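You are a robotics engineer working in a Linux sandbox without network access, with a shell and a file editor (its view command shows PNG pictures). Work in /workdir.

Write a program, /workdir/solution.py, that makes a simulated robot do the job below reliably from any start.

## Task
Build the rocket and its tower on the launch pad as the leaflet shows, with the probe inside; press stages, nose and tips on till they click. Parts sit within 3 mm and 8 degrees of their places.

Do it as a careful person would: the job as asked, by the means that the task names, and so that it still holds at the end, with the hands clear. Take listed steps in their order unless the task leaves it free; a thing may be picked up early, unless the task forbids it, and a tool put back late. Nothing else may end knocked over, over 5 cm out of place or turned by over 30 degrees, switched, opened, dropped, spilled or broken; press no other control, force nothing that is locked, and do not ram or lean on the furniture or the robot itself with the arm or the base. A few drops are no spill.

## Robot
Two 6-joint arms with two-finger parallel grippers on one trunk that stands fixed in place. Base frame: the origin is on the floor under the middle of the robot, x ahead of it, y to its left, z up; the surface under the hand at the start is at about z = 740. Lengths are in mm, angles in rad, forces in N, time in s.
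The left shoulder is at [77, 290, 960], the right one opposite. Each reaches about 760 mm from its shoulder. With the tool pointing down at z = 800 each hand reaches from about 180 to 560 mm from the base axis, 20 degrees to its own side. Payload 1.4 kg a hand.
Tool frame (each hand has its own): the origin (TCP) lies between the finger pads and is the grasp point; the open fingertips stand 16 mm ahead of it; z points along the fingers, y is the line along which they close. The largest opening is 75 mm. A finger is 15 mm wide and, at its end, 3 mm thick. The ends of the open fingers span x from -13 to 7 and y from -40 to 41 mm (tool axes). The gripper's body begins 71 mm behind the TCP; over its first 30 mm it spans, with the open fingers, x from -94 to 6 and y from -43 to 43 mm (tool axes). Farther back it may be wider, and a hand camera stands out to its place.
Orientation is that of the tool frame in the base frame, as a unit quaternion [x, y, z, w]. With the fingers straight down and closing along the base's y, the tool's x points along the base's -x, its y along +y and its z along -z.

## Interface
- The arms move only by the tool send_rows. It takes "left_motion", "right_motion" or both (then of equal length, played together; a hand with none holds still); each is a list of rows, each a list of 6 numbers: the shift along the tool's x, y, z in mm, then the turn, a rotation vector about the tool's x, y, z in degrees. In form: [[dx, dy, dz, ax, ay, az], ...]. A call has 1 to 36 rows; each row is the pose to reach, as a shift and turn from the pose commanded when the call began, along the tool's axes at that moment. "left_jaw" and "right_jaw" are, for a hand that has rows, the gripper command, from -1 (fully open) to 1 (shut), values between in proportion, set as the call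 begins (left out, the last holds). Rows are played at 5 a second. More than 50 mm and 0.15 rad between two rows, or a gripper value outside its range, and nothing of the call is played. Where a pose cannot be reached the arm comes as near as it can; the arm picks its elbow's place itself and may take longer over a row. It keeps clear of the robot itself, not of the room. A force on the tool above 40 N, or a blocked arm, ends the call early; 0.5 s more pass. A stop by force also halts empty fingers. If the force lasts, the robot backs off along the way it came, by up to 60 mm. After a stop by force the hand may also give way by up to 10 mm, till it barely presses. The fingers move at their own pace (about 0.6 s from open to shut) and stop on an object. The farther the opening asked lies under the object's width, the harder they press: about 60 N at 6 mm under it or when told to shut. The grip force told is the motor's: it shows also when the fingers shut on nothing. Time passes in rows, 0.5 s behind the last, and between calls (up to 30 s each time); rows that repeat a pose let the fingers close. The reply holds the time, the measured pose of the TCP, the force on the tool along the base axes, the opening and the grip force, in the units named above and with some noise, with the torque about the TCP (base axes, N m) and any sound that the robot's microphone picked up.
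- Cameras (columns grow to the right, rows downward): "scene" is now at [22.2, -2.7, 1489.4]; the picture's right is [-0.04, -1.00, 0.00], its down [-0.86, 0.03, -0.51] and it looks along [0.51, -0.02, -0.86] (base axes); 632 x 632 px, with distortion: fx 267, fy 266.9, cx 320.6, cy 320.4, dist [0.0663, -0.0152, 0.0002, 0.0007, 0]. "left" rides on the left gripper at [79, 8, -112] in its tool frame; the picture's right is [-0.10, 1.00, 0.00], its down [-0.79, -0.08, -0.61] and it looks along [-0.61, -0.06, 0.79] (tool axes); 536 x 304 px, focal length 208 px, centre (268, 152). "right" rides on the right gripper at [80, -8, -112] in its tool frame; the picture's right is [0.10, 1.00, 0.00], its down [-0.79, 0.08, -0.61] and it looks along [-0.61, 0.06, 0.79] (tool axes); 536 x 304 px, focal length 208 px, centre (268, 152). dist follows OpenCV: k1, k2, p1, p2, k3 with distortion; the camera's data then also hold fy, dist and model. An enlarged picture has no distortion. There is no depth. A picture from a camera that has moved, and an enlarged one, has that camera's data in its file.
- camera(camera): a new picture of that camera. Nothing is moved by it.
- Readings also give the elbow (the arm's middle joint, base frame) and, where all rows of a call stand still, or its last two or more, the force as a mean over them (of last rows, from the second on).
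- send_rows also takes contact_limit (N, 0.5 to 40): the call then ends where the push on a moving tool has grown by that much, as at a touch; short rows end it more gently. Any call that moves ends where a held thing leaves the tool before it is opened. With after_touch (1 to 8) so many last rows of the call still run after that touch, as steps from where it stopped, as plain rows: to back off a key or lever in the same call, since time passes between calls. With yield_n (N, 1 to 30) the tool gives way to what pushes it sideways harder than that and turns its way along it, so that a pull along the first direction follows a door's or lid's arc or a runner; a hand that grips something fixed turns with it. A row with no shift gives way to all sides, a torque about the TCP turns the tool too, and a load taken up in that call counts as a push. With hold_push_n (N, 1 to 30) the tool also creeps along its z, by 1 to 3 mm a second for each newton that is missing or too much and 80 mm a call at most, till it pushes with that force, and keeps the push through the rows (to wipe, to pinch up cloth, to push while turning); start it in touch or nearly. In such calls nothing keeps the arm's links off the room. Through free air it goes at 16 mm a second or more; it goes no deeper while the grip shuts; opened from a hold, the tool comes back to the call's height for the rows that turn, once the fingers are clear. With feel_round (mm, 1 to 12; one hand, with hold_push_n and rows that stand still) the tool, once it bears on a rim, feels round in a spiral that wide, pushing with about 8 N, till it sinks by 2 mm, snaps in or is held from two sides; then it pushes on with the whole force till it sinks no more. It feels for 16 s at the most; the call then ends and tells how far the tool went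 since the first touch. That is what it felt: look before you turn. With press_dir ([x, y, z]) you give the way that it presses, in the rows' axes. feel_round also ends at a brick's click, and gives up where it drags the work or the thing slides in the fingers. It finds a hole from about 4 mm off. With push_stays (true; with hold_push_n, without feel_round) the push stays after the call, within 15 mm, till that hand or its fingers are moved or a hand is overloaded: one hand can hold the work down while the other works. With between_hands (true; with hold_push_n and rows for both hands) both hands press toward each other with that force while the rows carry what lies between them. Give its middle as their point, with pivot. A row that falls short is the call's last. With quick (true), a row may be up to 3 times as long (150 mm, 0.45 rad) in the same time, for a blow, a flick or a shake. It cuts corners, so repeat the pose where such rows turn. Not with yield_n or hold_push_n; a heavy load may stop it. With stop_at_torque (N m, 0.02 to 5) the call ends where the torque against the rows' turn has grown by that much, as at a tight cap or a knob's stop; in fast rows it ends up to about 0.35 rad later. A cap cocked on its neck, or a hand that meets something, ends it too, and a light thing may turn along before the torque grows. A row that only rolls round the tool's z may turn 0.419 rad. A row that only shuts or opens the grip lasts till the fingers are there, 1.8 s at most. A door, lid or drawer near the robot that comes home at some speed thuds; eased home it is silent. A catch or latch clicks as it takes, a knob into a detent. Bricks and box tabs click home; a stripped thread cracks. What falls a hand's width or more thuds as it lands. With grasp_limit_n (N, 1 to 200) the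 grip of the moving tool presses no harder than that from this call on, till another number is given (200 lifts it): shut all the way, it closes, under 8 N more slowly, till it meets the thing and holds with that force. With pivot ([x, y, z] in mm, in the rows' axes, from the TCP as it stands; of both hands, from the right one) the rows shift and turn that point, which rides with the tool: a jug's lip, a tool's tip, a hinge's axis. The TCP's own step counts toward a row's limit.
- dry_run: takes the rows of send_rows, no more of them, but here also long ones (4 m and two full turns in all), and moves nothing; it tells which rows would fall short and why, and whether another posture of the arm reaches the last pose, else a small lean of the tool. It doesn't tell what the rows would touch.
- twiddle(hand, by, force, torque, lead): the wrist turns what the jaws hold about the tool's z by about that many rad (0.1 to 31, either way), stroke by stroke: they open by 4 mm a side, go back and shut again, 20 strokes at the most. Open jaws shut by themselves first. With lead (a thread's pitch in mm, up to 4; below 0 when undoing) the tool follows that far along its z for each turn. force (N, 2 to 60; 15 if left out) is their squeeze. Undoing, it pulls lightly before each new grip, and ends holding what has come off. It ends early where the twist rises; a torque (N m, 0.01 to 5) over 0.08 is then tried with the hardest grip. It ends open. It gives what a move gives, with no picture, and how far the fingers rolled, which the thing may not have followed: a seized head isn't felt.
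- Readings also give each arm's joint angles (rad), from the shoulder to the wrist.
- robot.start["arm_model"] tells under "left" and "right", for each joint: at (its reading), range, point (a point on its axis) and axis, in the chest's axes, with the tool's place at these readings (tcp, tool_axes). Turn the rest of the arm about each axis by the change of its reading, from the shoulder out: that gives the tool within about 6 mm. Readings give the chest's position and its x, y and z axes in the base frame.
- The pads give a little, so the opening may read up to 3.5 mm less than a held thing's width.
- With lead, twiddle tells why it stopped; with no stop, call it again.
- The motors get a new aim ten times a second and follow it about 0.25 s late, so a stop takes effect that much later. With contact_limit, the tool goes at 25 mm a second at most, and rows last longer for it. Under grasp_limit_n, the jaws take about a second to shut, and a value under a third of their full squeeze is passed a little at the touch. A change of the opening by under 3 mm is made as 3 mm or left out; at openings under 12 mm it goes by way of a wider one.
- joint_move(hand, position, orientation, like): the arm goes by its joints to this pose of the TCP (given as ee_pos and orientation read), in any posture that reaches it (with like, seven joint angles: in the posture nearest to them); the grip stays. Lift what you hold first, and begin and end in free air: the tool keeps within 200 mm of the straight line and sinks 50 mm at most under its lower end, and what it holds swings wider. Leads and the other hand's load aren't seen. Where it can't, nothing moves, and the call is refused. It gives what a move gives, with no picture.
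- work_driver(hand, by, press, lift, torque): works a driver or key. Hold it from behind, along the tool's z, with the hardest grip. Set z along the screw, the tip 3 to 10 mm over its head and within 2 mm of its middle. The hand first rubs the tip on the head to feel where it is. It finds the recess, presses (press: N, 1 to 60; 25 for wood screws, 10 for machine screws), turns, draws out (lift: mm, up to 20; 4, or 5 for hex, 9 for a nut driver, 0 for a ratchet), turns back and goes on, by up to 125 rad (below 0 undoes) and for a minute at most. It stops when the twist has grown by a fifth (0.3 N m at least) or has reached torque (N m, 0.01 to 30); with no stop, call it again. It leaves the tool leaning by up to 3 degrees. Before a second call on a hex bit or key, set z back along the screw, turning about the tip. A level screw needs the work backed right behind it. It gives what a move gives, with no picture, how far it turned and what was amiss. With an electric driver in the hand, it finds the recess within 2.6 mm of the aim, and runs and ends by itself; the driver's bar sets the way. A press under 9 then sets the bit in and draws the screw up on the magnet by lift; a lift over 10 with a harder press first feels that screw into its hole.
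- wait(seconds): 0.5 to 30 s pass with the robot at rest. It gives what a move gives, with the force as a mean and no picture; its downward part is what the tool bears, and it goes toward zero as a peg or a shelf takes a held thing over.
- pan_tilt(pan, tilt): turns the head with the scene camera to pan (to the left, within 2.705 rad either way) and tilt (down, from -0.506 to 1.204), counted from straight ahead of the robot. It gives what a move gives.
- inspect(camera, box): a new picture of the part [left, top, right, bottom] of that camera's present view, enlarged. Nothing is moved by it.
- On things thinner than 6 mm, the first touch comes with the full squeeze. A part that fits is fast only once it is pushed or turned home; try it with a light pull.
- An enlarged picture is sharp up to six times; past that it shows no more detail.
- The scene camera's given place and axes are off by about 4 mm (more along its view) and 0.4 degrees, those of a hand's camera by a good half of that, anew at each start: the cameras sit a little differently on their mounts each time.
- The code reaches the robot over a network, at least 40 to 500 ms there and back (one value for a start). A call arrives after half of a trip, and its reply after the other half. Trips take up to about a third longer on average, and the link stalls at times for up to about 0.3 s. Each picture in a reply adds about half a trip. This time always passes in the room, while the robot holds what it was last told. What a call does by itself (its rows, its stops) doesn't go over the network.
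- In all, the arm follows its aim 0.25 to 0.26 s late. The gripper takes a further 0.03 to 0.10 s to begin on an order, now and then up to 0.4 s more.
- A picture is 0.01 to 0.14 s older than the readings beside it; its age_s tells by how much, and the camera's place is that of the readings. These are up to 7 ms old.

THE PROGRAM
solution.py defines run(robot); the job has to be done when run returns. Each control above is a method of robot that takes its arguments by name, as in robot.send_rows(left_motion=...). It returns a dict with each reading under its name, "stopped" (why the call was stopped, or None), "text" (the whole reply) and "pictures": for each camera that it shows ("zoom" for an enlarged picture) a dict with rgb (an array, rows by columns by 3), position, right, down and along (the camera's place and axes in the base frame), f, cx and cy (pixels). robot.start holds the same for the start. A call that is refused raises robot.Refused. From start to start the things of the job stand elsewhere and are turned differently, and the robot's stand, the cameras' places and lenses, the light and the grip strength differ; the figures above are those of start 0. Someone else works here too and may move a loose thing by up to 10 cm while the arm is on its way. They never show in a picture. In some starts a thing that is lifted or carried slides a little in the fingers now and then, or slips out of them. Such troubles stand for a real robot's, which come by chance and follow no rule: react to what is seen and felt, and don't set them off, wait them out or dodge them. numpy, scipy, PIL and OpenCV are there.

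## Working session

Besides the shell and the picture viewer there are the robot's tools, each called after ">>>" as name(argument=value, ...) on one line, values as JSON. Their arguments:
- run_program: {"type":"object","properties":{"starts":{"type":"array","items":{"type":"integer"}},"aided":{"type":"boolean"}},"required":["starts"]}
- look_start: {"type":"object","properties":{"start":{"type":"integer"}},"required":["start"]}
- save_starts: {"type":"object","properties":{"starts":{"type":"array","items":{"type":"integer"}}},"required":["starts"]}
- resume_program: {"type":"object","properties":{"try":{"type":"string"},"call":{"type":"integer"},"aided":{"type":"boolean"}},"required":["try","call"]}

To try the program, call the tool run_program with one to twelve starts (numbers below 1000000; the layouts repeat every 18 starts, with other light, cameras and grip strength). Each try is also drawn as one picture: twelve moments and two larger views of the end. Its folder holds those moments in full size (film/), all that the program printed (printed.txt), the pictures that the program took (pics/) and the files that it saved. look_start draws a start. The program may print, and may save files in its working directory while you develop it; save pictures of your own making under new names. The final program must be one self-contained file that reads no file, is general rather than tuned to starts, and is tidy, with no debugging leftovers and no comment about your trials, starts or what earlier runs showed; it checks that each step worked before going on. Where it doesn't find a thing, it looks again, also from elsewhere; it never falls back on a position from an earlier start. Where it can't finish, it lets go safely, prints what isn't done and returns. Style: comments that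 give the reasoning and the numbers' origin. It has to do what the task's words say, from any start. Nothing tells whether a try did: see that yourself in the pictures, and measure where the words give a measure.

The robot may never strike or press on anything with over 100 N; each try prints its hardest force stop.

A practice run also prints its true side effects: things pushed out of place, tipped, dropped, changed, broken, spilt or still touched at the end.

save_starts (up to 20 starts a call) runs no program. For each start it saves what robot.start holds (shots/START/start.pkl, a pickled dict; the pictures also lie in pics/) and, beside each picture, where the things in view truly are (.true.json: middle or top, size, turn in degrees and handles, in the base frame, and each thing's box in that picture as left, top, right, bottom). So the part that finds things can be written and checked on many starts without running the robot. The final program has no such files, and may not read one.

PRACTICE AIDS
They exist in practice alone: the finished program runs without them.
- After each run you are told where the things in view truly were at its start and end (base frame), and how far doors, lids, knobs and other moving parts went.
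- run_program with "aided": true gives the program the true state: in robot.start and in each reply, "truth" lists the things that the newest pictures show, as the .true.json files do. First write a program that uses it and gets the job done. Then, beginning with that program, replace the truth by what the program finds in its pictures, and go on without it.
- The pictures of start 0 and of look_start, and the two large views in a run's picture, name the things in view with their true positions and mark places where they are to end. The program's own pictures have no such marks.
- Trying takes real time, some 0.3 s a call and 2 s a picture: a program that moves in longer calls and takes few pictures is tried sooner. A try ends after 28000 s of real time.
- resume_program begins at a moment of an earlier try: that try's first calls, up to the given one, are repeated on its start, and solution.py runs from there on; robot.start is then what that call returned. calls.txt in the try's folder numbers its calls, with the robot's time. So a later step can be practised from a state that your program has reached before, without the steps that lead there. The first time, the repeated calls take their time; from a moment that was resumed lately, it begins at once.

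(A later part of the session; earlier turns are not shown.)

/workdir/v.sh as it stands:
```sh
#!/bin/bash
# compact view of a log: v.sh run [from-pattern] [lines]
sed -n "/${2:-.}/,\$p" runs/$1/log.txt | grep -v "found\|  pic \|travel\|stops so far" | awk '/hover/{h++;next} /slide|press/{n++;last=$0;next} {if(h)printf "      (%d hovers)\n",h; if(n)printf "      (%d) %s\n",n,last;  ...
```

```bash
cd /workdir; sed -n 1,330p src/p9_job.py
```

```text
# ---------------------------------------------------------------------------
# Fitting a part into its seat
# ---------------------------------------------------------------------------

IN_HAND = spread((0.7, 1.5, 0.7), 1.0)          # just after the grip, along the tool's axes
IN_SEAT = spread((0.5, 0.5, 1.0), (0.25, 0.25, 0.4))    # the seats have about 0.3 mm of play
SWAY = spread((2.5, 2.5, 0.5), 0.2)     # the tower is loose in its socket, and leans toward its arm by up to 5 degrees
DROOP = spread((0.5, 4, 0.5), 0.2)     # and the arm is loose on the tower's post: it hangs by about 4 degrees
HOME = 1.5      # mm over its place up to which a part counts as seated: half of what the task allows


class Fitting:
    """Brings the part in a hand to `place` in the frame of `host`, or to `short` mm over it."""

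    def __init__(self, scene, arm, host, place, short):
        self.scene, self.arm, self.host, self.place, self.short = scene, arm, host, place, short
        self.body, self.kind = arm.held, arm.held.kind
        self.foot = np.array([3.0 if self.kind is FIN else 0, 0, 0])    # the middle of what enters the seat
        self.clicks, self.hold = arm.clicks, arm.held.T
        self.both_cameras = self.kind is TOWER_ARM      # the hand sees it end-on, the head from the side

    def seat(self):
        return self.host.world() @ self.place

    def tool_at(self, height):
        return self.seat() @ shift(0, 0, height) @ inverse(self.body.T)

    def offset(self):
        return apply(inverse(self.seat()) @ self.body.world(), self.foot) - self.foot

    def level(self):
        return self.offset()[2]

    def entered(self):
        """Within 7 mm sideways a part that misses its seat stands on it, within 15 mm one that goes on a stud.
        A tip grips its stud from 2 mm down, and gets no farther till it is pressed."""
        level, aside = (self.kind.depth - 1, 15) if self.kind.clicks else (0.7 * self.kind.depth, 7)
        return self.level() < level and np.linalg.norm(self.offset()[:2]) < aside

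    def look(self):
        """Measures the part and the seat in one picture: what is wrong with the arm then drops out."""
        scene, arm = self.scene, self.arm
        scene.check_hold(arm)
        below = apply(self.seat(), self.kind.shape.corners - [0, 0, 25])
        points = np.vstack([scene.outline(self.body), below[below[:, 2] > TABLE_Z]])
        self.body.loosen(0.1 * IN_HAND, inverse(self.body.T) @ shift(*PINCH))
        if self.both_cameras:
            scene.compare(scene.head_picture(points), scene.head, self.body)
        return self.body in scene.compare(scene.picture(arm, points), arm.camera, self.body)

    def check_grip(self):
        """With the part slid in the fingers, the hand may not fit in beside the seat any more."""
        if np.linalg.norm(twist_of(shift(*-PINCH) @ self.body.T @ inverse(self.hold) @ shift(*PINCH)) / spread(5, 3)) > 1:
            raise Mishap(f'the {self.kind.name} has slid in the fingers')

    def note(self, what):  # dev
        DEV.log('   ', what, self.offset(), twist_of(inverse(self.seat()) @ self.body.world())[:3] / DEG, 'F', DEV.force(self.arm))  # dev

    def unsettle_host(self):
        if self.host.kind is TOWER:
            self.scene.right_tower(self.host)
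        for body in self.host.line()[:-1]:
            body.loosen(0.4 * IN_SEAT)

    def approach(self):
        self.unsettle_host()
        self.host.doubts = 0
        self.scene.travel(self.arm, self.arm.joints_above(self.tool_at(self.kind.depth + 4), 18))
        self.scene.look_round(self.arm)
        if not self.look():
            self.arm.sound = False
            raise Setback(f'the {self.kind.name} does not show in the hand')
        if self.host.doubts > 1:
            raise Mishap(f'the {self.host.kind.name} is not as it was left')
        self.check_grip()

    def align(self, aside):
        """Hovers 5 mm over the seat, such that the shoulder alone can lower the part onto it, `aside` of its
        middle: one joint moves far more truly than six. Gives the shoulder's turn for that."""
        arm, depth = self.arm, self.kind.depth
        arm.line_to(shift(*aside) @ self.tool_at(depth + 6), 8.0)
        looked = False
        for k in range(18):
            miss, J = arm.miss(shift(*aside) @ self.tool_at(depth), apply(self.body.T, self.foot))
            gap, drop = -miss[5], J[:, 1] / -J[5, 1]
            # The chamfers take in about 1 mm; what the joints cannot do at once is asked for less and less.
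            allowed = spread((1.0, 1.0, 30 if self.kind.round else 1.2), 0.45) * (1 + 0.08 * k)
            weigh = (np.eye(6) + np.outer(drop, np.eye(6)[5])) / allowed[:, None]
            weigh[5, 5] = 1 / 4
            DEV.log('    hover', ((miss - gap * drop) / spread(1, 1))[:5], gap, looked)  # dev
            if gap < 1.5:
                arm.follow([arm.q + np.eye(6)[1] * (5 - gap) / J[5, 1]], 4.0)
                looked = False
            elif k > 0 and not arm.nudge(miss - 5 * drop, J, weigh):
                looked = False
            elif looked and k > 0:
                break
            else:
                self.look()
                looked = True
        self.check_grip()
        if np.linalg.norm((miss - gap * drop)[3:]) > 4:
            raise Setback(f'the {self.kind.name} does not come over its seat')
        return (max(gap, 0) + 3) / -J[5, 1]

    def push(self, q, force, jab=False):
        return self.arm.push(q, -force * self.seat()[:3, 2], apply(self.body.T, self.foot), jab)

    def joints_toward(self, height):
        """The joints for another level, with the part left where the seat has guided it sideways. But a
        booster leans away under a push, so a tip is kept over its place."""
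        now = self.arm.world() if self.kind is TIP else self.tool_at(self.level())
        change = self.arm.joints_for(self.tool_at(height)) - self.arm.joints_for(now)
        return self.arm.q + np.nan_to_num(change)

    def slide(self, forces):
        """Pushes the part down 6 mm at a time, with the next force whenever it has stuck."""
        forces = list(forces)
        while forces and (level := self.level()) > self.short + 0.7:
            self.push(self.joints_toward(max(level - 6, self.short - 1)), forces[0])
            self.note('slide %d' % forces[0])  # dev
            if level - self.level() < 1.5:
                forces.pop(0)
        self.push(self.arm.q, 1.5)
        self.arm.loosen(0.15 * DEG)
        if self.host.kind is TOWER:
            self.host.loosen(0.5 * SWAY)
        self.look()
        self.note('slid')  # dev

    def lifts_host(self):
        """A tip that has gripped its stud after all takes the booster up with it. That is then put back."""
        seated = self.host.T
        self.host.loosen(JOLTED)
        self.scene.look_at(self.arm, self.host)
        lifted = self.host.T[2, 3] > seated[2, 3] + 3
        DEV.log('    lifts host', lifted, self.host.T[:3, 3] - seated[:3, 3])  # dev
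        self.host.put(self.host.parent, seated, IN_SEAT)
        if lifted:
            self.arm.line_to(self.tool_at(self.kind.depth - 4), 4.0, free=False)
        return lifted

    def enter(self):
        """The hand's camera judges distance least well. So later tries begin a little farther or nearer,
        and the head looks on too."""
        away = unit((self.seat() - self.arm.camera.world())[:3, 3] * [1, 1, 0])
        for k, aside in enumerate((0, 0, 1.3, -1.3, 2.6, -2.6)):
            turn = self.align(aside * away)
            self.arm.follow([self.arm.q + np.eye(6)[1] * turn], 4.0, free=False)
            self.note('landed')  # dev
            if self.kind.round:
                self.place = self.place @ rot(2, yaw_of(inverse(self.seat()) @ self.body.world()))
            self.slide((4, 6, 8, 11))
            if self.kind.clicks and (k == 3 or self.kind is TIP) and not self.entered():
                self.slide((16, 22))
            if self.entered() or self.arm.clicks > self.clicks:
                return
            self.body.loosen(0.5 * IN_HAND, inverse(self.body.T) @ shift(*PINCH))
            self.arm.line_to(shift(0, 0, 7) @ self.arm.world(), 8.0)
            if self.kind is TIP and self.lifts_host():
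                return
            self.unsettle_host()
            self.both_cameras = True
            self.look()
        self.arm.line_to(self.tool_at(self.kind.depth + 15))
        self.arm.sound = False
        raise Setback(f'the {self.kind.name} does not go in')

    def press(self, regripped):
        """Ever harder till the click. A stretched arm counts as blocked once it has pushed with about 28 N
        for 0.4 s: what is needed beyond that is given in short jabs. A hand that lies nearly level is
        blocked by half as much: it only sets the part on, to be taken again from above."""
        arm, q, blocked = self.arm, self.joints_toward(-1), False
        most = 28 / strain(arm.q[None], apply(inverse(arm.base), self.seat()[:3, 3]))[0] ** 0.25
        for force in (12, 16, 20, 24, 28, 33, 38, 43) if regripped or most > 18 else (0.75 * most,):
            if blocked and arm.clicks == self.clicks:
                self.push(q, min(18, 0.75 * most))
            if arm.clicks == self.clicks:
                blocked |= not self.push(q, force, jab=blocked)
                self.note('press %d' % force)  # dev
        self.push(arm.q, 1.5)
        arm.loosen(0.2 * DEG)

    def run(self):
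        scene, arm, body = self.scene, self.arm, self.body
        try:
            if not (regripped := self.entered()):
                self.approach()
                self.enter()
            if self.kind.clicks:
                self.press(regripped)
            elif self.level() > self.short + HOME:
                self.slide((8, 12, 16))
        finally:
            body.clicked |= arm.clicks > self.clicks
        # What is let go short of its place may slide on.
        level = 0 if body.clicked else max(self.level(), 0)
        self.push(arm.q, 0)
        body.put(self.host, self.place @ shift(0, 0, level / 3), spread((1, 1, 2), (0.6, 0.6, 1.5 + level / 2)))
        if body.kind is TOWER_ARM:
            # Its hub is loose on the post, and its weight tips it by 4 degrees about the hub's edge.
            body.T = body.T @ shift(11, 0, 0) @ rot(1, 3 * DEG) @ shift(-11, 0, 0)
            self.host.loosen(SWAY)
        scene.release(arm)
        self.note('left')  # dev


# ---------------------------------------------------------------------------
# The job
# ---------------------------------------------------------------------------

Route = collections.namedtuple('Route', 'cost body arm grip width sound target turn short')


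class Job(Scene):
    MOVES_A_STEP = 24       # picks, put-downs and setbacks after which a step is given up

    def __init__(self, robot):
        super().__init__(robot)
        self.placed = [None] * len(STEPS)
        self.pad.built = True
        self.troubles, self.attempt = [], None
        self.moves = collections.Counter()

    # -- the leaflet --

    def open_steps(self):
        return [step for step, body in enumerate(self.placed) if not (body and body.built)]

    def host(self, step):
        return self.pad if STEPS[step][1] is None else self.placed[STEPS[step][1]]

    def goal(self, step):
        _, below, place = STEPS[step]
        return (self.pad.world() if below is None else self.goal(below)) @ place

    def right_tower(self, tower):
        """Without its arm, the tower stands about upright again."""
        tower.put(self.pad, STEPS[self.placed.index(tower)][2], 0.5 * SWAY)

    def loose(self):
        return [body for body in self.bodies() if not body.built and body.kind is not RACK]

    def room_at(self, step, body):
        """The room when a step has come: earlier parts are in their places then, and gone from the table."""
        to_do = self.open_steps()
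        gone = {STEPS[k][0] for k in to_do if k < step} - {STEPS[step][0]}
        others = [b for b in self.bodies() if b is not body and b.kind not in gone and not (b.built and b.parent)]
        return np.vstack([b.kind.room(b.world()) for b in others] + [self.clutter]
                         + [kind.room(self.goal(k)) for k, (kind, _, _) in enumerate(STEPS) if k < step or k not in to_do])

    # -- choosing --

    def route(self, body, step, detours=True):
        """The next leg on the cheapest way of a body to its seat in a step."""
        kind, room, later = body.kind, self.room(body), self.room_at(step, body)
        held = isinstance(body.parent, Arm)
        router = Router(self.arms, kind, self.troubles, body if held else None)
        start = router.hand(body.parent) if held else router.station(body.world(), room)
        target = end = router.seat(self.goal(step), later)
        now = step == self.open_steps()[0]
        cost = best_move(start, end)[0] if now else np.inf
        if detours and cost > 2 * MOVE_COST and np.isfinite(start.cost.min()):
            lying = [rest for rest in kind.rests[1:] if abs(rest[2, 2] - body.world()[2, 2]) < 0.09][:2]
            stations = router.between(self.spots, np.vstack([room, later]), lying)
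            if kind is TOWER_ARM and now:
                # On the tower but turned wrongly, it can be taken flatter than from the table.
                turned = [router.seat(end.T @ Q, room) for Q in QUARTERS[1:]]
                stations += [station._replace(cost=station.cost + MOVE_COST) for station in turned]
            around, first = best_detour(start, end, stations)
            if around < cost:
                cost, target = around, first
        i, g = best_move(start, target)[1]
        grip = router.grips[g] if held else kind.alike[start.turn[i, g]] @ router.grips[g]
        return Route(cost, body, self.arms[i], grip, router.widths[g], router.sound[g], target,
                     kind.alike[target.turn[i, g]], target.short[i, g])

    def last_step_for(self, body):
        return [step for step in self.open_steps() if STEPS[step][0] is body.kind][-1]

    def graspable(self, body, room):
        return np.isfinite(Router(self.arms, body.kind).station(body.world(), room).cost.min())

    def make_way(self, body):
        """A route that takes off a neighbour which keeps the hand from a body; None if there is none."""
        if self.graspable(body, self.room(body)):
            return None
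        for other in sorted(self.loose(), key=lambda b: np.linalg.norm((b.world() - body.world())[:2, 3]))[1:7]:
            if other.kind is not body.kind and self.graspable(body, self.room(body, other)):
                route = self.route(other, self.last_step_for(other))
                if np.isfinite(route.cost):
                    return route

    def choose(self, step):
        """First comes any part that the growing rocket would put out of reach, then the part of this step."""
        for body in self.loose():
            if body.kind not in (FIN, STEPS[step][0]):
                later = self.last_step_for(body)
                if not self.graspable(body, self.room_at(later, body)):
                    route = self.route(body, later)
                    if route := route if np.isfinite(route.cost) else self.make_way(body):
                        return route
        options = [body for body in self.loose() if body.kind is STEPS[step][0]]
        # One that is in this seat already is finished first.
        options = [body for body in options if self.in_seat(body, step)] or options
        routes = [self.route(body, step, detours=False) for body in options]
        if min((route.cost for route in routes), default=0) > 2 * MOVE_COST:
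            routes = [self.route(body, step) for body in options]
        routes = [route for route in routes if np.isfinite(route.cost)] or filter(None, map(self.make_way, options))
        return min(routes, key=lambda route: route.cost, default=None)

    def in_seat(self, body, step, level=None):
        """Is it in this step's seat, and not over `level` mm short of home (or else: at all entered)?"""
        seat = self.host(step).world() @ STEPS[step][2]
        off = inverse(seat) @ body.kind.nearest(body.world(), seat)
        return (np.linalg.norm(off[:2, 3]) < 3 and off[2, 3] < (level or body.kind.depth - 1)
                and np.linalg.norm(twist_of(off)[:3]) < 8 * DEG)

    def accept(self, step):
        """Ticks a step off if its part has been seen at home, having clicked where it should. One that
        will go no farther in try after try may be nearly the task's 3 mm short."""
        level = min(HOME + 0.15 * self.moves[step], 2.8)
        for body in self.loose():
            if (body.kind is STEPS[step][0] and body.parent is self.host(step) and not body.doubts
                    and body.clicked >= body.kind.clicks and self.in_seat(body, step, level)):
                body.relabel(inverse(body.T) @ body.kind.nearest(body.T, STEPS[step][2]))
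                body.settle(STEPS[step][2], IN_SEAT * (1, 1, 10 if body.kind.round else 1, 1, 1, 1))
                body.built, self.placed[step] = True, body
                return True
        return False
```

```bash
cd /workdir; sed -n 331,640p src/p9_job.py
```

```text
    # -- handling --

    def opening(self, tool, width, body):
        """As wide round a part as the neighbours allow, up to 13 mm a side."""
        room = self.room(body)
        gap = next((gap for gap in (13, 10, 7.5, 6) if np.isfinite(hand_cost(tool[None], width + 2 * gap + 2, room)[0])),
                   FINGER_GAP - 0.5)
        return min(width + 2 * gap, FULL_OPENING)

    def over(self, tool, body):
        """How far the tool has to rise for the fingertips to be over a body."""
        return self.outline(body)[:, 2].max() - apply(tool, PINCH)[2] + 10

    def check_hold(self, arm):
        """Shut on nothing, the fingers read about 0; the thinnest part, a fin, reads 3 mm. After
        a slip they may have caught the part's top where it landed."""
        body = arm.held
        if body and (arm.slipped or arm.opening < 1.5):
            self.lose(arm)
            raise Mishap(f'the {body.kind.name} is not in the hand')
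        if body and abs(arm.opening - arm.width) > 2.5:
            arm.sound = False

    def lose(self, arm):
        body, arm.held, arm.slipped = arm.held, None, False
        self.rest(body, body.world(), ON_TABLE)
        body.lost = True
        arm.grip(arm.width + 2 * FINGER_GAP)

    def pick(self, route, lift):
        arm, body, G = route.arm, route.body, route.grip
        tool = body.world() @ G
        self.travel(arm, arm.joints_above(tool, self.over(tool, body) + 15),
                    **arm.jaw(self.opening(tool, route.width, body)))
        for _ in range(3):
            if body not in self.look_round(arm) and not self.look_at(arm, body):
                body.doubts = 2
                raise Mishap(f'the {body.kind.name} is not where it was')
            if np.linalg.norm(twist_of(inverse(tool) @ body.world() @ G) / spread(8, 20)) > 1:
                return      # so far from where it was thought to be, it may need another grip
            # The fingers come straight down on either side of it.
            miss, _ = arm.miss(body.world() @ G, PINCH)
            if (aside := np.linalg.norm(miss[3:5])) > 2.5:
                arm.line_to(shift(0, 0, -miss[5]) @ body.world() @ G)
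            if aside < 7:
                break
        arm.line_to(shift(0, 0, 1.5) @ body.world() @ G)
        if not self.look_at(arm, body) and body.doubts:
            body.doubts = 2
            raise Setback(f'the {body.kind.name} is not between the fingers')
        axes = (body.world() @ G)[:3, :3].T
        weigh = np.zeros((7, 6))
        weigh[:3, :3], weigh[3:6, 3:], weigh[6, 5] = axes / (np.c_[2, 3, 2].T * DEG), axes / np.c_[3, 1.5, 3].T, 1 / 1.5
        for k in range(6):
            miss, J = arm.miss(body.world() @ G, PINCH)
            if arm.nudge(miss, J, weigh / (1 + 0.1 * k)):
                break
        arm.grip(0)
        DEV.log('  gripped', arm.opening, 'after', k, miss / spread(1, 1))  # dev
        if parent := body.parent:
            self.unsettle(parent, 0.3 * ON_TABLE if body.kind is FIN else IN_SEAT)
        # The pads centre the part and square it up; its place and turn in their plane stay as they were.
        pinch = shift(*PINCH)
        off = twist_of(inverse(arm.world() @ pinch) @ body.world() @ G @ pinch) * [0, 1, 0, 1, 0, 1]
        if not body.kind.round:
            middle = shift(*apply(G, PINCH))
            G = middle @ rot(2, -wrap(np.arctan2(-G[0, 1], G[1, 1]), np.pi) * (not route.sound)) @ inverse(middle) @ G
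        body.put(arm, pinch @ small_pose(off) @ inverse(G @ pinch), IN_HAND, G @ pinch)
        if not route.sound:
            body.loosen(spread((2, 2, 15 * (not body.kind.round)), 2), shift(*apply(G, PINCH)))
        arm.held, arm.sound, arm.width = body, route.sound, route.width - 1     # the pads give by 1 mm
        self.check_hold(arm)
        if lift:
            body.clicked = False
            arm.line_to(shift(0, 0, 25) @ arm.world(), 10.0)
            if body.kind is TOWER_ARM and parent:
                self.right_tower(parent)
            self.check_hold(arm)
            before = body.T  # dev
            arm.sound &= self.look_at(arm, body) or body in self.observe(self.head_picture(self.outline(body)), self.head, [body])
            DEV.log('  lifted', arm.sound, twist_of(inverse(before @ G @ pinch) @ body.T @ G @ pinch) / spread(1, 1), arm.opening)  # dev

    def release(self, arm):
        """Opens the hand, lifts it off the part and checks that the part has stayed."""
        body, arm.held = arm.held, None
        arm.grip(self.opening(arm.world(), arm.opening + 1, body))
        arm.line_to(shift(0, 0, self.over(arm.world(), body) + 12) @ arm.world(), 10.0)
        if not self.look_at(arm, body) and not self.look_for(body):
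            body.doubts = 2
            raise Setback(f'the {body.kind.name} is not where it was let go')

    def put_down(self, arm, T):
        body = arm.held
        self.travel(arm, arm.joints_above(T @ inverse(body.T), 30))
        self.check_hold(arm)
        self.look_round(arm)
        self.look_at(arm, body)
        arm.line_to(shift(0, 0, 7) @ T @ inverse(body.T), 10.0)
        # The joints' springs turn the 4 mm too many into a push of a newton or two.
        arm.line_to(shift(0, 0, -4) @ T @ inverse(body.T), 4.0, free=False)
        now = body.world()
        DEV.log('  put down', twist_of(inverse(T) @ now) / spread(1, 1), DEV.force(arm))  # dev
        arm.push(arm.q, np.zeros(3), PINCH)
        self.rest(body, shift(*(now - T)[:2, 3], 0) @ T, ON_TABLE)
        self.release(arm)

    def lay_down(self, arm):
        """For a hold that is good for nothing: lowers it on a free spot till the hand sinks no more."""
        body, room = arm.held, self.room(arm.held)
        spots = self.spots[np.argsort(np.linalg.norm(self.spots - arm.world()[:3, 3], axis=1)
                                      - 5 * np.minimum(distances(self.spots, room), 130))]
        for spot in spots:
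            T = on_table(*spot[:2], np.arctan2(*(spot - arm.base[:3, 3])[1::-1])) @ rot(1, -20 * DEG) @ TOOL_DOWN
            if all(np.isfinite(posture_cost(arm.joints_for(shift(0, 0, up) @ T))) for up in (20, 120)):
                self.travel(arm, arm.joints_above(T, 120))
                break
        for _ in range(25):
            height = arm.world()[2, 3]
            arm.line_to(shift(0, 0, -8) @ arm.world(), 4.0, free=False)
            if arm.world()[2, 3] > min(height - 3, height * (height > TABLE_Z + 30)):
                break
        self.lose(arm)
        raise Mishap(f'the {body.kind.name} has been laid down unseen')

    def advance(self, step):
        """One move toward a step: a pick, a put-down or the fitting."""
        for body in self.bodies():
            if body.parent is None and body is not self.pad:
                self.unsettle(body, 0.12 * ON_TABLE)
        holder = next((arm for arm in self.arms if arm.held), None)
        if holder:
            self.check_hold(holder)
            body = holder.held
            route = self.route(body, step if body.kind is STEPS[step][0] else self.last_step_for(body))
        else:
            route = self.choose(step)
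        if holder and (np.isinf(route.cost) or body.doubts > 3):
            self.lay_down(holder)
        if route is None or np.isinf(route.cost):
            self.moves[step] += 4       # so that this is tried a few times only
            raise Setback(f'no way is found to fit the {STEPS[step][0].name}')
        arm, body = route.arm, route.body
        self.attempt = arm, (route.target.T @ route.turn if holder else body.world()) @ route.grip
        tool = self.attempt[1]  # dev
        DEV.log('== step', step, 'deliver' if holder else 'pick', body.kind.name, arm.name, 'cost', route.cost, 'lean', round(np.degrees(np.arctan2(-tool[2, 0], -tool[2, 2]))), 'at', tool[:3, 3].round(), 'seat' if route.target.seat else 'table', 'short', route.short, 't', DEV.clock(), 'call', DEV.calls)  # dev
        if not holder:
            self.pick(route, lift=not (route.target.seat and self.in_seat(body, step)))
        elif route.target.seat:
            body.relabel(inverse(route.turn))
            place = STEPS[step][2] @ inverse(self.goal(step)) @ route.target.T
            Fitting(self, arm, self.host(step), place, route.short).run()
        else:
            self.put_down(arm, route.target.T @ route.turn)

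    def recheck(self, body):
        """Looks again at a part that should be in a seat. If it is not home there, its step is open again."""
        body.loosen(JOLTED)
        body.built = False
        body.doubts = 0 if self.look_for(body) else 2
        if body in self.placed:
            self.accept(self.placed.index(body))

    def seek_in_seat(self, step, within):
        """A part that was last seen `within` so many mm of the step's seat may have dropped into it."""
        kind, _, place = STEPS[step]
        for body in self.unsure():
            if body.kind is kind and np.linalg.norm((body.world() - self.goal(step))[:2, 3]) < within:
                if kind is TOWER_ARM:
                    place = min((place @ Q for Q in QUARTERS), key=lambda T: np.linalg.norm(self.host(step).world() @ T - body.world()))
                body.put(self.host(step), place @ shift(0, 0, kind.depth / 3), spread(0, (0, 0, kind.depth / 3)))
                body.lost = False
                self.recheck(body)
                body.lost = body.doubts > 0
                return

    def recover(self, step):
        """Lifts the hands, and finds what is lost or in doubt: from the hand, from the head, from all round."""
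        away = [arm for arm in self.arms if np.abs(arm.q - arm.park).max() > 0.1]
        for arm in away:
            self.check_hold(arm)
            arm.line_to(shift(0, 0, np.clip(TABLE_Z + 280 - arm.world()[2, 3], 0, 50)) @ arm.world(), 10.0)
            self.check_hold(arm)
        self.seek_in_seat(step, 15)
        for arm in away:
            self.glance(arm)
        if self.unsure():
            self.survey()
            self.search()
        host = self.host(step)
        if host.doubts > 1 and host is not self.pad:
            self.recheck(host)
        self.seek_in_seat(step, np.inf)
        for body in self.unsure():
            body.doubts = 1     # it may only be hidden

    def prepare(self):
        self.survey()
        if self.pad.lost:
            self.search()
        for arm in self.arms:
            self.calibrate(arm)

    def build(self):
        shaken = bool(self.unsure())
        while (steps := self.open_steps()) and self.moves[step := steps[0]] < self.MOVES_A_STEP:
            try:
                self.attempt = None
                if shaken or any(not body.lost for body in self.unsure()):
                    shaken = False
                    DEV.log('== recover', [b.kind.name for b in self.unsure()])  # dev
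                    self.recover(step)
                elif not self.accept(step):
                    DEV.checkpoint(self)  # dev
                    self.moves[step] += 1
                    self.advance(step)
            except (Setback, self.robot.Refused) as setback:
                DEV.log('!! SETBACK', setback)  # dev
                print('Setback:', setback)
                if self.attempt and not isinstance(setback, Mishap):
                    self.troubles.append(self.attempt)
                self.moves[step] += self.attempt is None
                shaken = True

    # -- the end --

    def tower_off(self):
        """How far the tower's lean takes its top from its place (mm). Along its view the head sees that
        so poorly that it counts half."""
        top = (0, 0, TOWER.height)
        return np.linalg.norm((apply(self.placed[-2].world(), top) - apply(self.goal(len(STEPS) - 2), top)) * [0.5, 1, 0])

    def straighten(self, push):
        """Its arm tips the tower toward the rocket till it bears on its socket's wall. Tilted back by a
        finger, it levers its foot up to that wall; let down slowly, it then stays upright."""
        upright, router, room = self.goal(len(STEPS) - 2), Router(self.arms, ASTRIDE), self.room(self.placed[-1])
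        before, astride, back, clear = shift(-45, 0, 0), shift(0, 0, 0), shift(0, 12 + push, 0), shift(0, 3, 0)
        cost = sum(router.costs(upright @ place, room, 0, False)[0] for place in (before, astride, clear))
        if np.isinf(cost.min()):
            raise Setback('no hand gets at the tower')
        i, g = np.unravel_index(cost.argmin(), cost.shape)
        arm, G = self.arms[i], ASTRIDE.grips[g]
        DEV.log('== straighten', arm.name, cost.min(), G[:3, 2])  # dev
        self.travel(arm, arm.joints_above(upright @ before @ G, 0), **arm.jaw(48))
        self.look_round(arm)
        try:
            for place, step in ((before, 8.0), (astride, 8.0), (astride, 4.0), (back, 3.0), (clear, 0.8)):
                arm.line_to(self.goal(len(STEPS) - 2) @ place @ G, step, free=step > 3)
                if place is astride:
                    self.look_round(arm)
                DEV.log('   hand at', apply(inverse(self.goal(len(STEPS) - 2)) @ arm.world(), PINCH))  # dev
        finally:
            arm.line_to(upright @ before @ clear @ G, 8.0)

    def passes(self):
        """The last look, from the head. A part that is not in its place has its step opened again;
        tail, fins and probe are locked in by the parts over them."""
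        for arm in self.arms:
            self.park(arm)
        tower, beam = self.placed[-2:]
        tower.loosen(SWAY)
        beam.loosen(DROOP, shift(11, 0, 0))
        for body in self.placed:
            body.doubts = 0
        self.compare(self.head_picture(np.vstack([self.outline(body) for body in self.placed])), self.head)
        for body in self.placed[::-1]:
            if body.doubts and body.kind not in (TAIL, FIN, PROBE):
                DEV.log('!! last look doubts', body.kind.name)  # dev
                self.recheck(body)
                if body.doubts and not body.kind.clicks:
                    self.rest(body, body.world(), ON_TABLE)
                    body.lost = True
        DEV.log('== last look: tower off', self.tower_off(), [(x['centre'], x['tilt']) for x in self.robot.truth or [] if 'tower' in x['name']], self.pad.world()[:3, 3])  # dev
        return not self.open_steps() and self.tower_off() < 2

    def work(self):
        self.prepare()
        self.complete()

    def complete(self):
        # A push of 6.5 mm tilts the tower by 3.8 degrees; its play is about 2.
        for push in (6.5, 8, 9, 9, None):
            self.build()
            try:
                if self.open_steps() or self.passes():
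                    return
                if push and not self.open_steps():
                    DEV.checkpoint(self)  # dev
                    self.straighten(push)
            except Setback as setback:
                DEV.log('!! SETBACK', setback)  # dev
                print('Setback:', setback)

    def finish(self):
        """Lays down what is still held, takes the hands away and tells how far the job has got."""
        for arm in self.arms:
            with contextlib.suppress(Setback, self.robot.Refused):
                if arm.held:
                    self.lay_down(arm)
            with contextlib.suppress(Setback, self.robot.Refused):
                self.park(arm)
        if undone := [STEPS[step][0].name for step in self.open_steps()]:
            print('Not done:', ', '.join(undone))
        elif self.tower_off() > 3:
            print('All is built, but the tower is not upright.')
        else:
            print('The rocket and its tower are built.')
```

```bash
cd /workdir; cat src/p8b_scene.py
```

```text
# ---------------------------------------------------------------------------
# The scene: all bodies, the cameras that measure them, and the arms' ways between them
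# ---------------------------------------------------------------------------

SHAPE_ERROR = spread(0.15, 0.1)             # how well the shapes above match the real parts
UNPLACED = spread((0, 0, 20), (30, 30, 0))  # all that is known is that it rests on the table
SLID = spread((2, 8, 2), (4, 0.5, 4))       # how a part may slide between the pads, along the tool's axes
JOLTED = spread(2.0, (1.0, 1.0, 3.0))       # and how it may have moved in its seat
LEANING = spread(7, 4)
IN_RACK = spread((1.0, 0.3, 1.0), (1.5, 0.4, 0.2))


def box_round(points, view, zoom):
    """The part of a camera's view that shows some points (in its frame), enlarged by no more than `zoom`."""
    pixels = np.clip(view.pixels(points), 0, view.size)
    half = view.size * np.clip(((np.ptp(pixels, axis=0) + 24) / view.size).max(), 1 / zoom, 1) / 2
    middle = np.clip((pixels.min(0) + pixels.max(0)) / 2, half, view.size - half)
    return [int(round(v)) for v in (*(middle - half), *(middle + half))]


class Scene:
    def __init__(self, robot):
        self.robot, self.belief, self.rng = robot, Belief(), np.random.default_rng(0)
        self.arms = [Arm(robot, self.belief, name) for name in ('left', 'right')]
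        self.head = None
        self.pad, rack = Body(self.belief, PAD), Body(self.belief, RACK)
        self.stock = ([self.pad, rack] + [Body(self.belief, FIN, rack, slot, IN_RACK) for slot in RACK_SLOTS]
                      + [Body(self.belief, kind) for kind, _, _ in STEPS if kind is not FIN])
        self.clutter, self.spots = np.zeros((0, 7)), None

    def bodies(self):
        """Those whose places are known."""
        return [body for body in self.stock if not any(b.lost for b in body.line())]

    def room(self, *without):
        return np.vstack([b.kind.room(b.world()) for b in self.bodies() if b not in without] + [self.clutter])

    def outline(self, body):
        return apply(body.world(), body.kind.shape.corners)

    # -- measuring --

    def things(self, arm):
        """The bodies and a hand: the one given, or else one that holds something."""
        arm = arm or next((arm for arm in self.arms if arm.held), None)
        return [(b.kind.shape, b.world()) for b in self.bodies()] + (arm.own_shapes(arm.world()) if arm else [])

    def fit(self, body, picture, camera, looser=0):
        """Fits one body in a picture from the frame `camera`. Also gives what that measures in the filter."""
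        pivot = body.world()
        A = adjoint(inverse(pivot)) @ (body.jacobian() - camera.jacobian())
        return Fit(picture, camera.world() @ picture.turn, self.things(camera.parent), [self.bodies().index(body)],
                   pivot, A @ self.belief.P @ A.T + looser, self.rng), A

    def measure(self, body, picture, camera, wary=False):
        """True if the body's edges are met about where they are expected. It also tries whether
        a held one has slid in the fingers and, if `wary`, whether any other has shifted a little."""
        fit, A = self.fit(body, picture, camera)
        held = isinstance(body.parent, Arm)
        if (wary or held) and fit.count and fit.share < 0.85:
            if held:
                sigma, axes = SLID, inverse(body.T) @ shift(*PINCH)
            elif body.parent:
                sigma, axes = JOLTED, np.eye(4)
            else:
                sigma = 2 * ON_TABLE if body.world()[2, 2] > 0.999 else np.maximum(2 * ON_TABLE, spread(6, 2))
                axes = inverse(body.world()) @ self.middle(body)
            B = adjoint(axes) * sigma
            wider, _ = self.fit(body, picture, camera, B @ B.T)
            if wider.share > max(fit.share + 0.15, 0.58):
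                DEV.log('    slid', body.kind.name, fit.share, wider.share, wider.twist / spread(1, 1))  # dev
                body.loosen(sigma, axes)
                fit = wider
        body.last = (fit.count, fit.share, fit.surprise if fit.count else 0)  # dev
        if fit.share > 0.45 and fit.surprise < 5:
            self.belief.update(A, *fit.measurement(SHAPE_ERROR))
            body.doubts = 0
            return True
        body.doubts += fit.count > 30 and fit.share < 0.3
        return False

    def orient(self, picture, camera, bodies, floor):
        """Fits some bodies as a whole: that tells the camera's error more surely than any one of them.
        `floor` allows for the errors of their own poses. True if enough of them was met."""
        T = camera.world()
        A = adjoint(inverse(T)) @ (self.pad.jacobian() - camera.jacobian())
        fit = Fit(picture, T, self.things(camera.parent), [self.bodies().index(body) for body in bodies], T,
                  A @ self.belief.P @ A.T, self.rng)
        DEV.log('      pic orient', fit.count, fit.share, fit.twist / spread(1, 1))  # dev
        if fit.share > 0.3:
            self.belief.update(A, *fit.measurement(floor))
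        return fit.share > 0.3

    def observe(self, picture, camera, bodies=None, focus=None):
        """Measures some bodies or all, one in the hand last. Gives those that were met."""
        bodies = sorted(bodies or self.bodies(), key=lambda body: isinstance(body.parent, Arm))
        seen = [body for body in bodies if self.measure(body, picture, camera, body is focus)]
        DEV.observed(self, picture, camera, bodies)  # dev
        return seen

    def compare(self, picture, camera, *bodies):
        """Measures what is built and some more bodies in one picture. Gives those that were met."""
        built = [body for body in self.bodies() if body.built]
        self.orient(picture, camera, [body for body in built if body.kind is not TOWER_ARM and body.kind is not TOWER], spread(0.1, 0.4))
        return self.observe(picture, camera, built + list(bodies))

    def picture(self, arm, points):
        """A picture from the hand, enlarged on some points by up to four times."""
        return arm.picture(box_round(apply(inverse(arm.camera.world()), points), arm.view, 4))

    def head_picture(self, points):
        box = box_round(apply(inverse(self.head.world()), points), self.view, 6)
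        return Picture(self.robot.inspect(camera='scene', box=box)['pictures']['zoom'])

    def look_round(self, arm):
        picture = arm.picture()
        self.orient(picture, arm.camera, [body for body in self.bodies() if body is not arm.held], spread(0.2, 1.0))
        return self.observe(picture, arm.camera)

    def look_at(self, arm, body):
        """True if an enlarged picture from the hand shows the body."""
        return body in self.observe(self.picture(arm, self.outline(body)), arm.camera, body.line()[::-1], body)

    def viewpoints(self, body):
        """Free poses of the hands over a body, as (arm, joints), those that show most of its edges first."""
        centre, room, found = self.middle(body)[:3, 3], self.room(), []
        index = self.bodies().index(body)
        for arm, heading, lean, ahead, up in itertools.product(self.arms, (-50, -15, 15, 50), (0, 20, 40),
                                                               (-40, 20, 70), (70, 140)):
            toward = np.arctan2(*(centre - arm.base[:3, 3])[1::-1]) + heading * DEG
            T = shift(*centre) @ rot(2, toward) @ shift(ahead, 0, up) @ rot(1, -lean * DEG) @ TOOL_DOWN
            q = arm.joints_for(T)
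            if (np.isfinite(posture_cost(q)) and frame_air(arm, q[None]) > 10
                    and clearances(*hand_balls(T[None], FULL_OPENING), room).min() > 20):
                edges = Edges(arm.view, T @ arm.camera.T, self.things(None) + arm.own_shapes(T), [index], 0)
                found.append((arm.view.inside(edges.pixel, 15).sum() / (100 + up), arm, q))
        return [(arm, q) for merit, arm, q in sorted(found, key=lambda option: -option[0]) if merit > 0.08]

    def look_for(self, body):
        """True if a body shows from one of the three best viewpoints that are well apart."""
        views = self.viewpoints(body)
        for _ in range(3):
            if views:
                arm, q = views[0]
                self.travel(arm, q)
                self.look_round(arm)
                if self.look_at(arm, body):
                    return True
                views = [view for view in views if view[0] is not arm or np.abs(view[1] - q).max() > 0.5]
        return False

    def calibrate(self, arm):
        """The hand's camera is degrees off at first: three views of the table show by how much."""
        pad = self.pad.world()[:3, 3]
        toward = np.arctan2(*(pad - arm.base[:3, 3])[1::-1])
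        for heading, lean in ((0, 25), (35, 15), (-35, 30)):
            T = (shift(min(pad[0], 510), pad[1], TABLE_Z + 215) @ rot(2, toward + heading * DEG) @ shift(-120, 0, 0)
                 @ rot(1, -lean * DEG) @ TOOL_DOWN)
            q = arm.joints_for(T)
            if np.isfinite(q).all():
                self.travel(arm, np.clip(q, Q_MIN, Q_MAX))
                picture = arm.picture()
                if self.orient(picture, arm.camera, self.bodies(), spread(0.3, 2.0)):
                    self.observe(picture, arm.camera)

    # -- finding --

    def as_kind(self, body):
        """A body with all that stands on it."""
        things = [(b.kind.shape, inverse(body.world()) @ b.world()) for b in self.stock if body in b.line()]
        return body.kind if len(things) == 1 else Assembly(things)

    def relocate(self, plan, camera, wanted):
        """Seeks some bodies anywhere in a plan. Those that it does not show stay as they were."""
        survey = Survey(plan, self.rng, None if self.pad in wanted else self.pad.world())
        wanted = [body for body in wanted if not any(b in wanted for b in body.line()[1:])]
        for body in self.bodies():
            if not any(b in wanted for b in body.line()):
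                survey.strike_out(body.kind.shape, body.world())
        kinds = [self.as_kind(body) for body in wanted]
        found = survey.find(kinds)
        placed = []
        while found:
            # Like bodies go to the nearest of the places found.
            _, i, j = min((np.linalg.norm((body.world() - T)[:3, 3]), i, j) for i, body in enumerate(wanted)
                          for j, (kind, T) in enumerate(found) if kinds[i] is kind and body not in placed)
            body, T = wanted[i], found.pop(j)[1]
            DEV.log('  found', body.kind.name, T[:3, 3], round(T[2, 2], 2), 'was', body.world()[:3, 3] if not body.lost else '-')  # dev
            # One that touches another may lean on it.
            leans = self.spots is not None and not body.kind in (PAD, RACK) and distances(
                apply(T, body.kind.shape.corners), self.room(body)).min() < 2
            self.rest(body, T, LEANING if leans else 0.6 * ON_TABLE)
            body.lost, body.built, body.doubts = False, body is self.pad, 0
            placed.append(body)
        for body in placed:
            # It was found relative to the camera, and so shares the camera's error.
            self.unsettle(body, UNPLACED)
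            A = adjoint(inverse(self.middle(body)))[2:5] @ (body.jacobian() - camera.jacobian())
            self.belief.update(A, np.diag((0.4 * ON_TABLE[2:5]) ** -2), np.zeros(3))
            self.measure(body, plan, camera)
        return survey

    def rest(self, body, T, sigma):
        """Puts a body on the table. One that lies may do so at a somewhat other slope than its kind's,
        and the tail may have rolled any of its slots up."""
        if T[2, 2] < 0.99:
            sigma = np.maximum(sigma, spread((4, 4, 0), (0, 0, 0.7)))
        body.put(None, T, spread((0, 0, 20 * (body.kind is TAIL and T[2, 2] < 0.99)), 0))
        self.unsettle(body, sigma)

    def unsettle(self, body, sigma):
        """Allows that a body has moved; `sigma` holds along the base's axes, about the body's middle."""
        body.loosen(sigma, inverse(body.world()) @ self.middle(body))

    def middle(self, body):
        return shift(*apply(body.world(), body.kind.shape.centre))

    def unsure(self):
        return [body for body in self.stock
                if body.lost or (body.doubts > 1 and not body.built and not isinstance(body.parent, Arm))]

    def survey(self):
        """Takes the whole table in from the head, with the arms out of the way."""
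        for arm in self.arms:
            self.park(arm)
        if self.head is None:
            self.robot.pan_tilt(pan=0.0, tilt=0.95)
            self.view = Picture(self.robot.camera(camera='scene')['pictures']['scene'])
            self.head = Frame(self.belief, None, self.view.given, spread(0.4, 4.0))
        view, side = self.view, 0.5 * self.view.f
        corners = view.pixels(apply(inverse(view.given), [(x, y, TABLE_Z) for x in PLAN_X for y in PLAN_Y]))
        low, high = np.clip(corners.min(0), 0, view.size), np.clip(corners.max(0), 0, view.size) - side
        lefts, tops = (np.linspace(a, b, int((b - a) / (0.95 * side)) + 2) for a, b in zip(low, high))
        tiles = [Picture(self.robot.inspect(camera='scene', box=[int(v) for v in (u, v, u + side, v + side)])
                         ['pictures']['zoom']) for v in tops for u in lefts]
        plan = table_plan(tiles, self.head.world())
        DEV.plan(plan, tiles)  # dev
        loose = [body for body in self.bodies() if not body.built and not isinstance(body.parent, Arm)]
        for body in loose:
            if not self.measure(body, plan, self.head):
                body.doubts = 2
        survey = self.relocate(plan, self.head, self.unsure())
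        if self.spots is None:
            self.clutter, self.spots = survey.clutter(), survey.spots()
        DEV.observed(self, plan, self.head, self.bodies())  # dev

    def glance(self, arm):
        """Seeks what is in doubt in one picture from the hand."""
        picture = arm.picture()
        self.observe(picture, arm.camera)
        if self.unsure():
            self.relocate(table_plan([picture], arm.camera.world()), arm.camera, self.unsure())

    def search(self):
        """The head does not see behind the rocket or close under itself: the hands look there."""
        for x, y, lean in ((270, 130, -20), (400, 130, 15), (400, 350, 10), (480, 150, 35)):
            for arm in self.arms:
                if self.unsure():
                    T = shift(x, y * arm.side, TABLE_Z + 230) @ rot(2, -20 * DEG * arm.side) @ rot(1, -lean * DEG)
                    self.travel(arm, arm.joints_above(shift(0, 0, -60) @ T @ TOOL_DOWN, 60))
                    self.glance(arm)

    # -- moving --

    def load(self, arm):
        """Balls in the tool frame that cover what the hand holds."""
        if arm.held is None:
            return np.zeros((0, 4))
        corners = arm.held.kind.shape.corners
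        corners = corners[::len(corners) // 60 + 1]
        return np.c_[apply(arm.held.T, corners), np.full(len(corners), 2.0)]

    def park(self, arm):
        if np.abs(arm.q - arm.park).max() > 0.1:
            arm.follow(*travel_path(arm, arm.park, self.room(arm.held), self.load(arm)))

    def travel(self, arm, q, **options):
        for other in self.arms:
            if other is not arm:
                self.park(other)
        arm.follow(*travel_path(arm, q, self.room(arm.held), self.load(arm)), **options)
        if arm.calls > 15:
            arm.resync()
        if arm.q[2] < -50 * DEG:
            arm.take_readings(self.robot.wait(seconds=3))     # a stretched arm is slow to come to rest
```

```bash
cd /workdir; ./v.sh 038_start67 "." 40; tail -22 runs/038_start67/log.txt | cut -c1-200
```

```text
 ## 45 send_rows left hand out of reach, approached as far as the arm can: row 31 (row 31: the arm would meet the robot's body; sh
Traceback (most recent call last):
 File "solution.py", line 2628, in run
 job.work();job.finish()
 ~~~~~~~~^^
 File "solution.py", line 2521, in work
 self.prepare()
 ~~~~~~~~~~~~^^
 File "solution.py", line 2446, in prepare
 self.calibrate(arm)
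 ~~~~~~~~~~~~~~^^^^^
 File "solution.py", line 1788, in calibrate
 File "solution.py", line 1127, in follow
 raise Setback(f'the {self.name} arm was stopped on its way')
<run_path>.Setback: the left arm was stopped on its way

    travel 28 [  4   4   4   1  -4  -8 -13 -16 -17 -17 -18 -19 -20 -20]
    ## 45 send_rows left hand out of reach, approached as far as the arm can: row 31 (row 31: the arm would meet the robot's body; short by 4.0 mm and 0.035 rad)
Traceback (most recent call last):
  File "solution.py", line 2628, in run
    job.work();job.finish()
    ~~~~~~~~^^
  File "solution.py", line 2521, in work
    self.prepare()
    ~~~~~~~~~~~~^^
  File "solution.py", line 2446, in prepare
    self.calibrate(arm)
    ~~~~~~~~~~~~~~^^^^^
  File "solution.py", line 1788, in calibrate
    self.travel(arm, np.clip(q, Q_MIN, Q_MAX))
    ~~~~~~~~~~~^^^^^^^^^^^^^^^^^^^^^^^^^^^^^^^
  File "solution.py", line 1908, in travel
    arm.follow(*travel_path(arm, q, self.room(arm.held), self.load(arm)), **options)
    ~~~~~~~~~~^^^^^^^^^^^^^^^^^^^^^^^^^^^^^^^^^^^^^^^^^^^^^^^^^^^^^^^^^^^^^^^^^^^^^^
  File "solution.py", line 1127, in follow
    raise Setback(f'the {self.name} arm was stopped on its way')
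<run_path>.Setback: the left arm was stopped on its way
```

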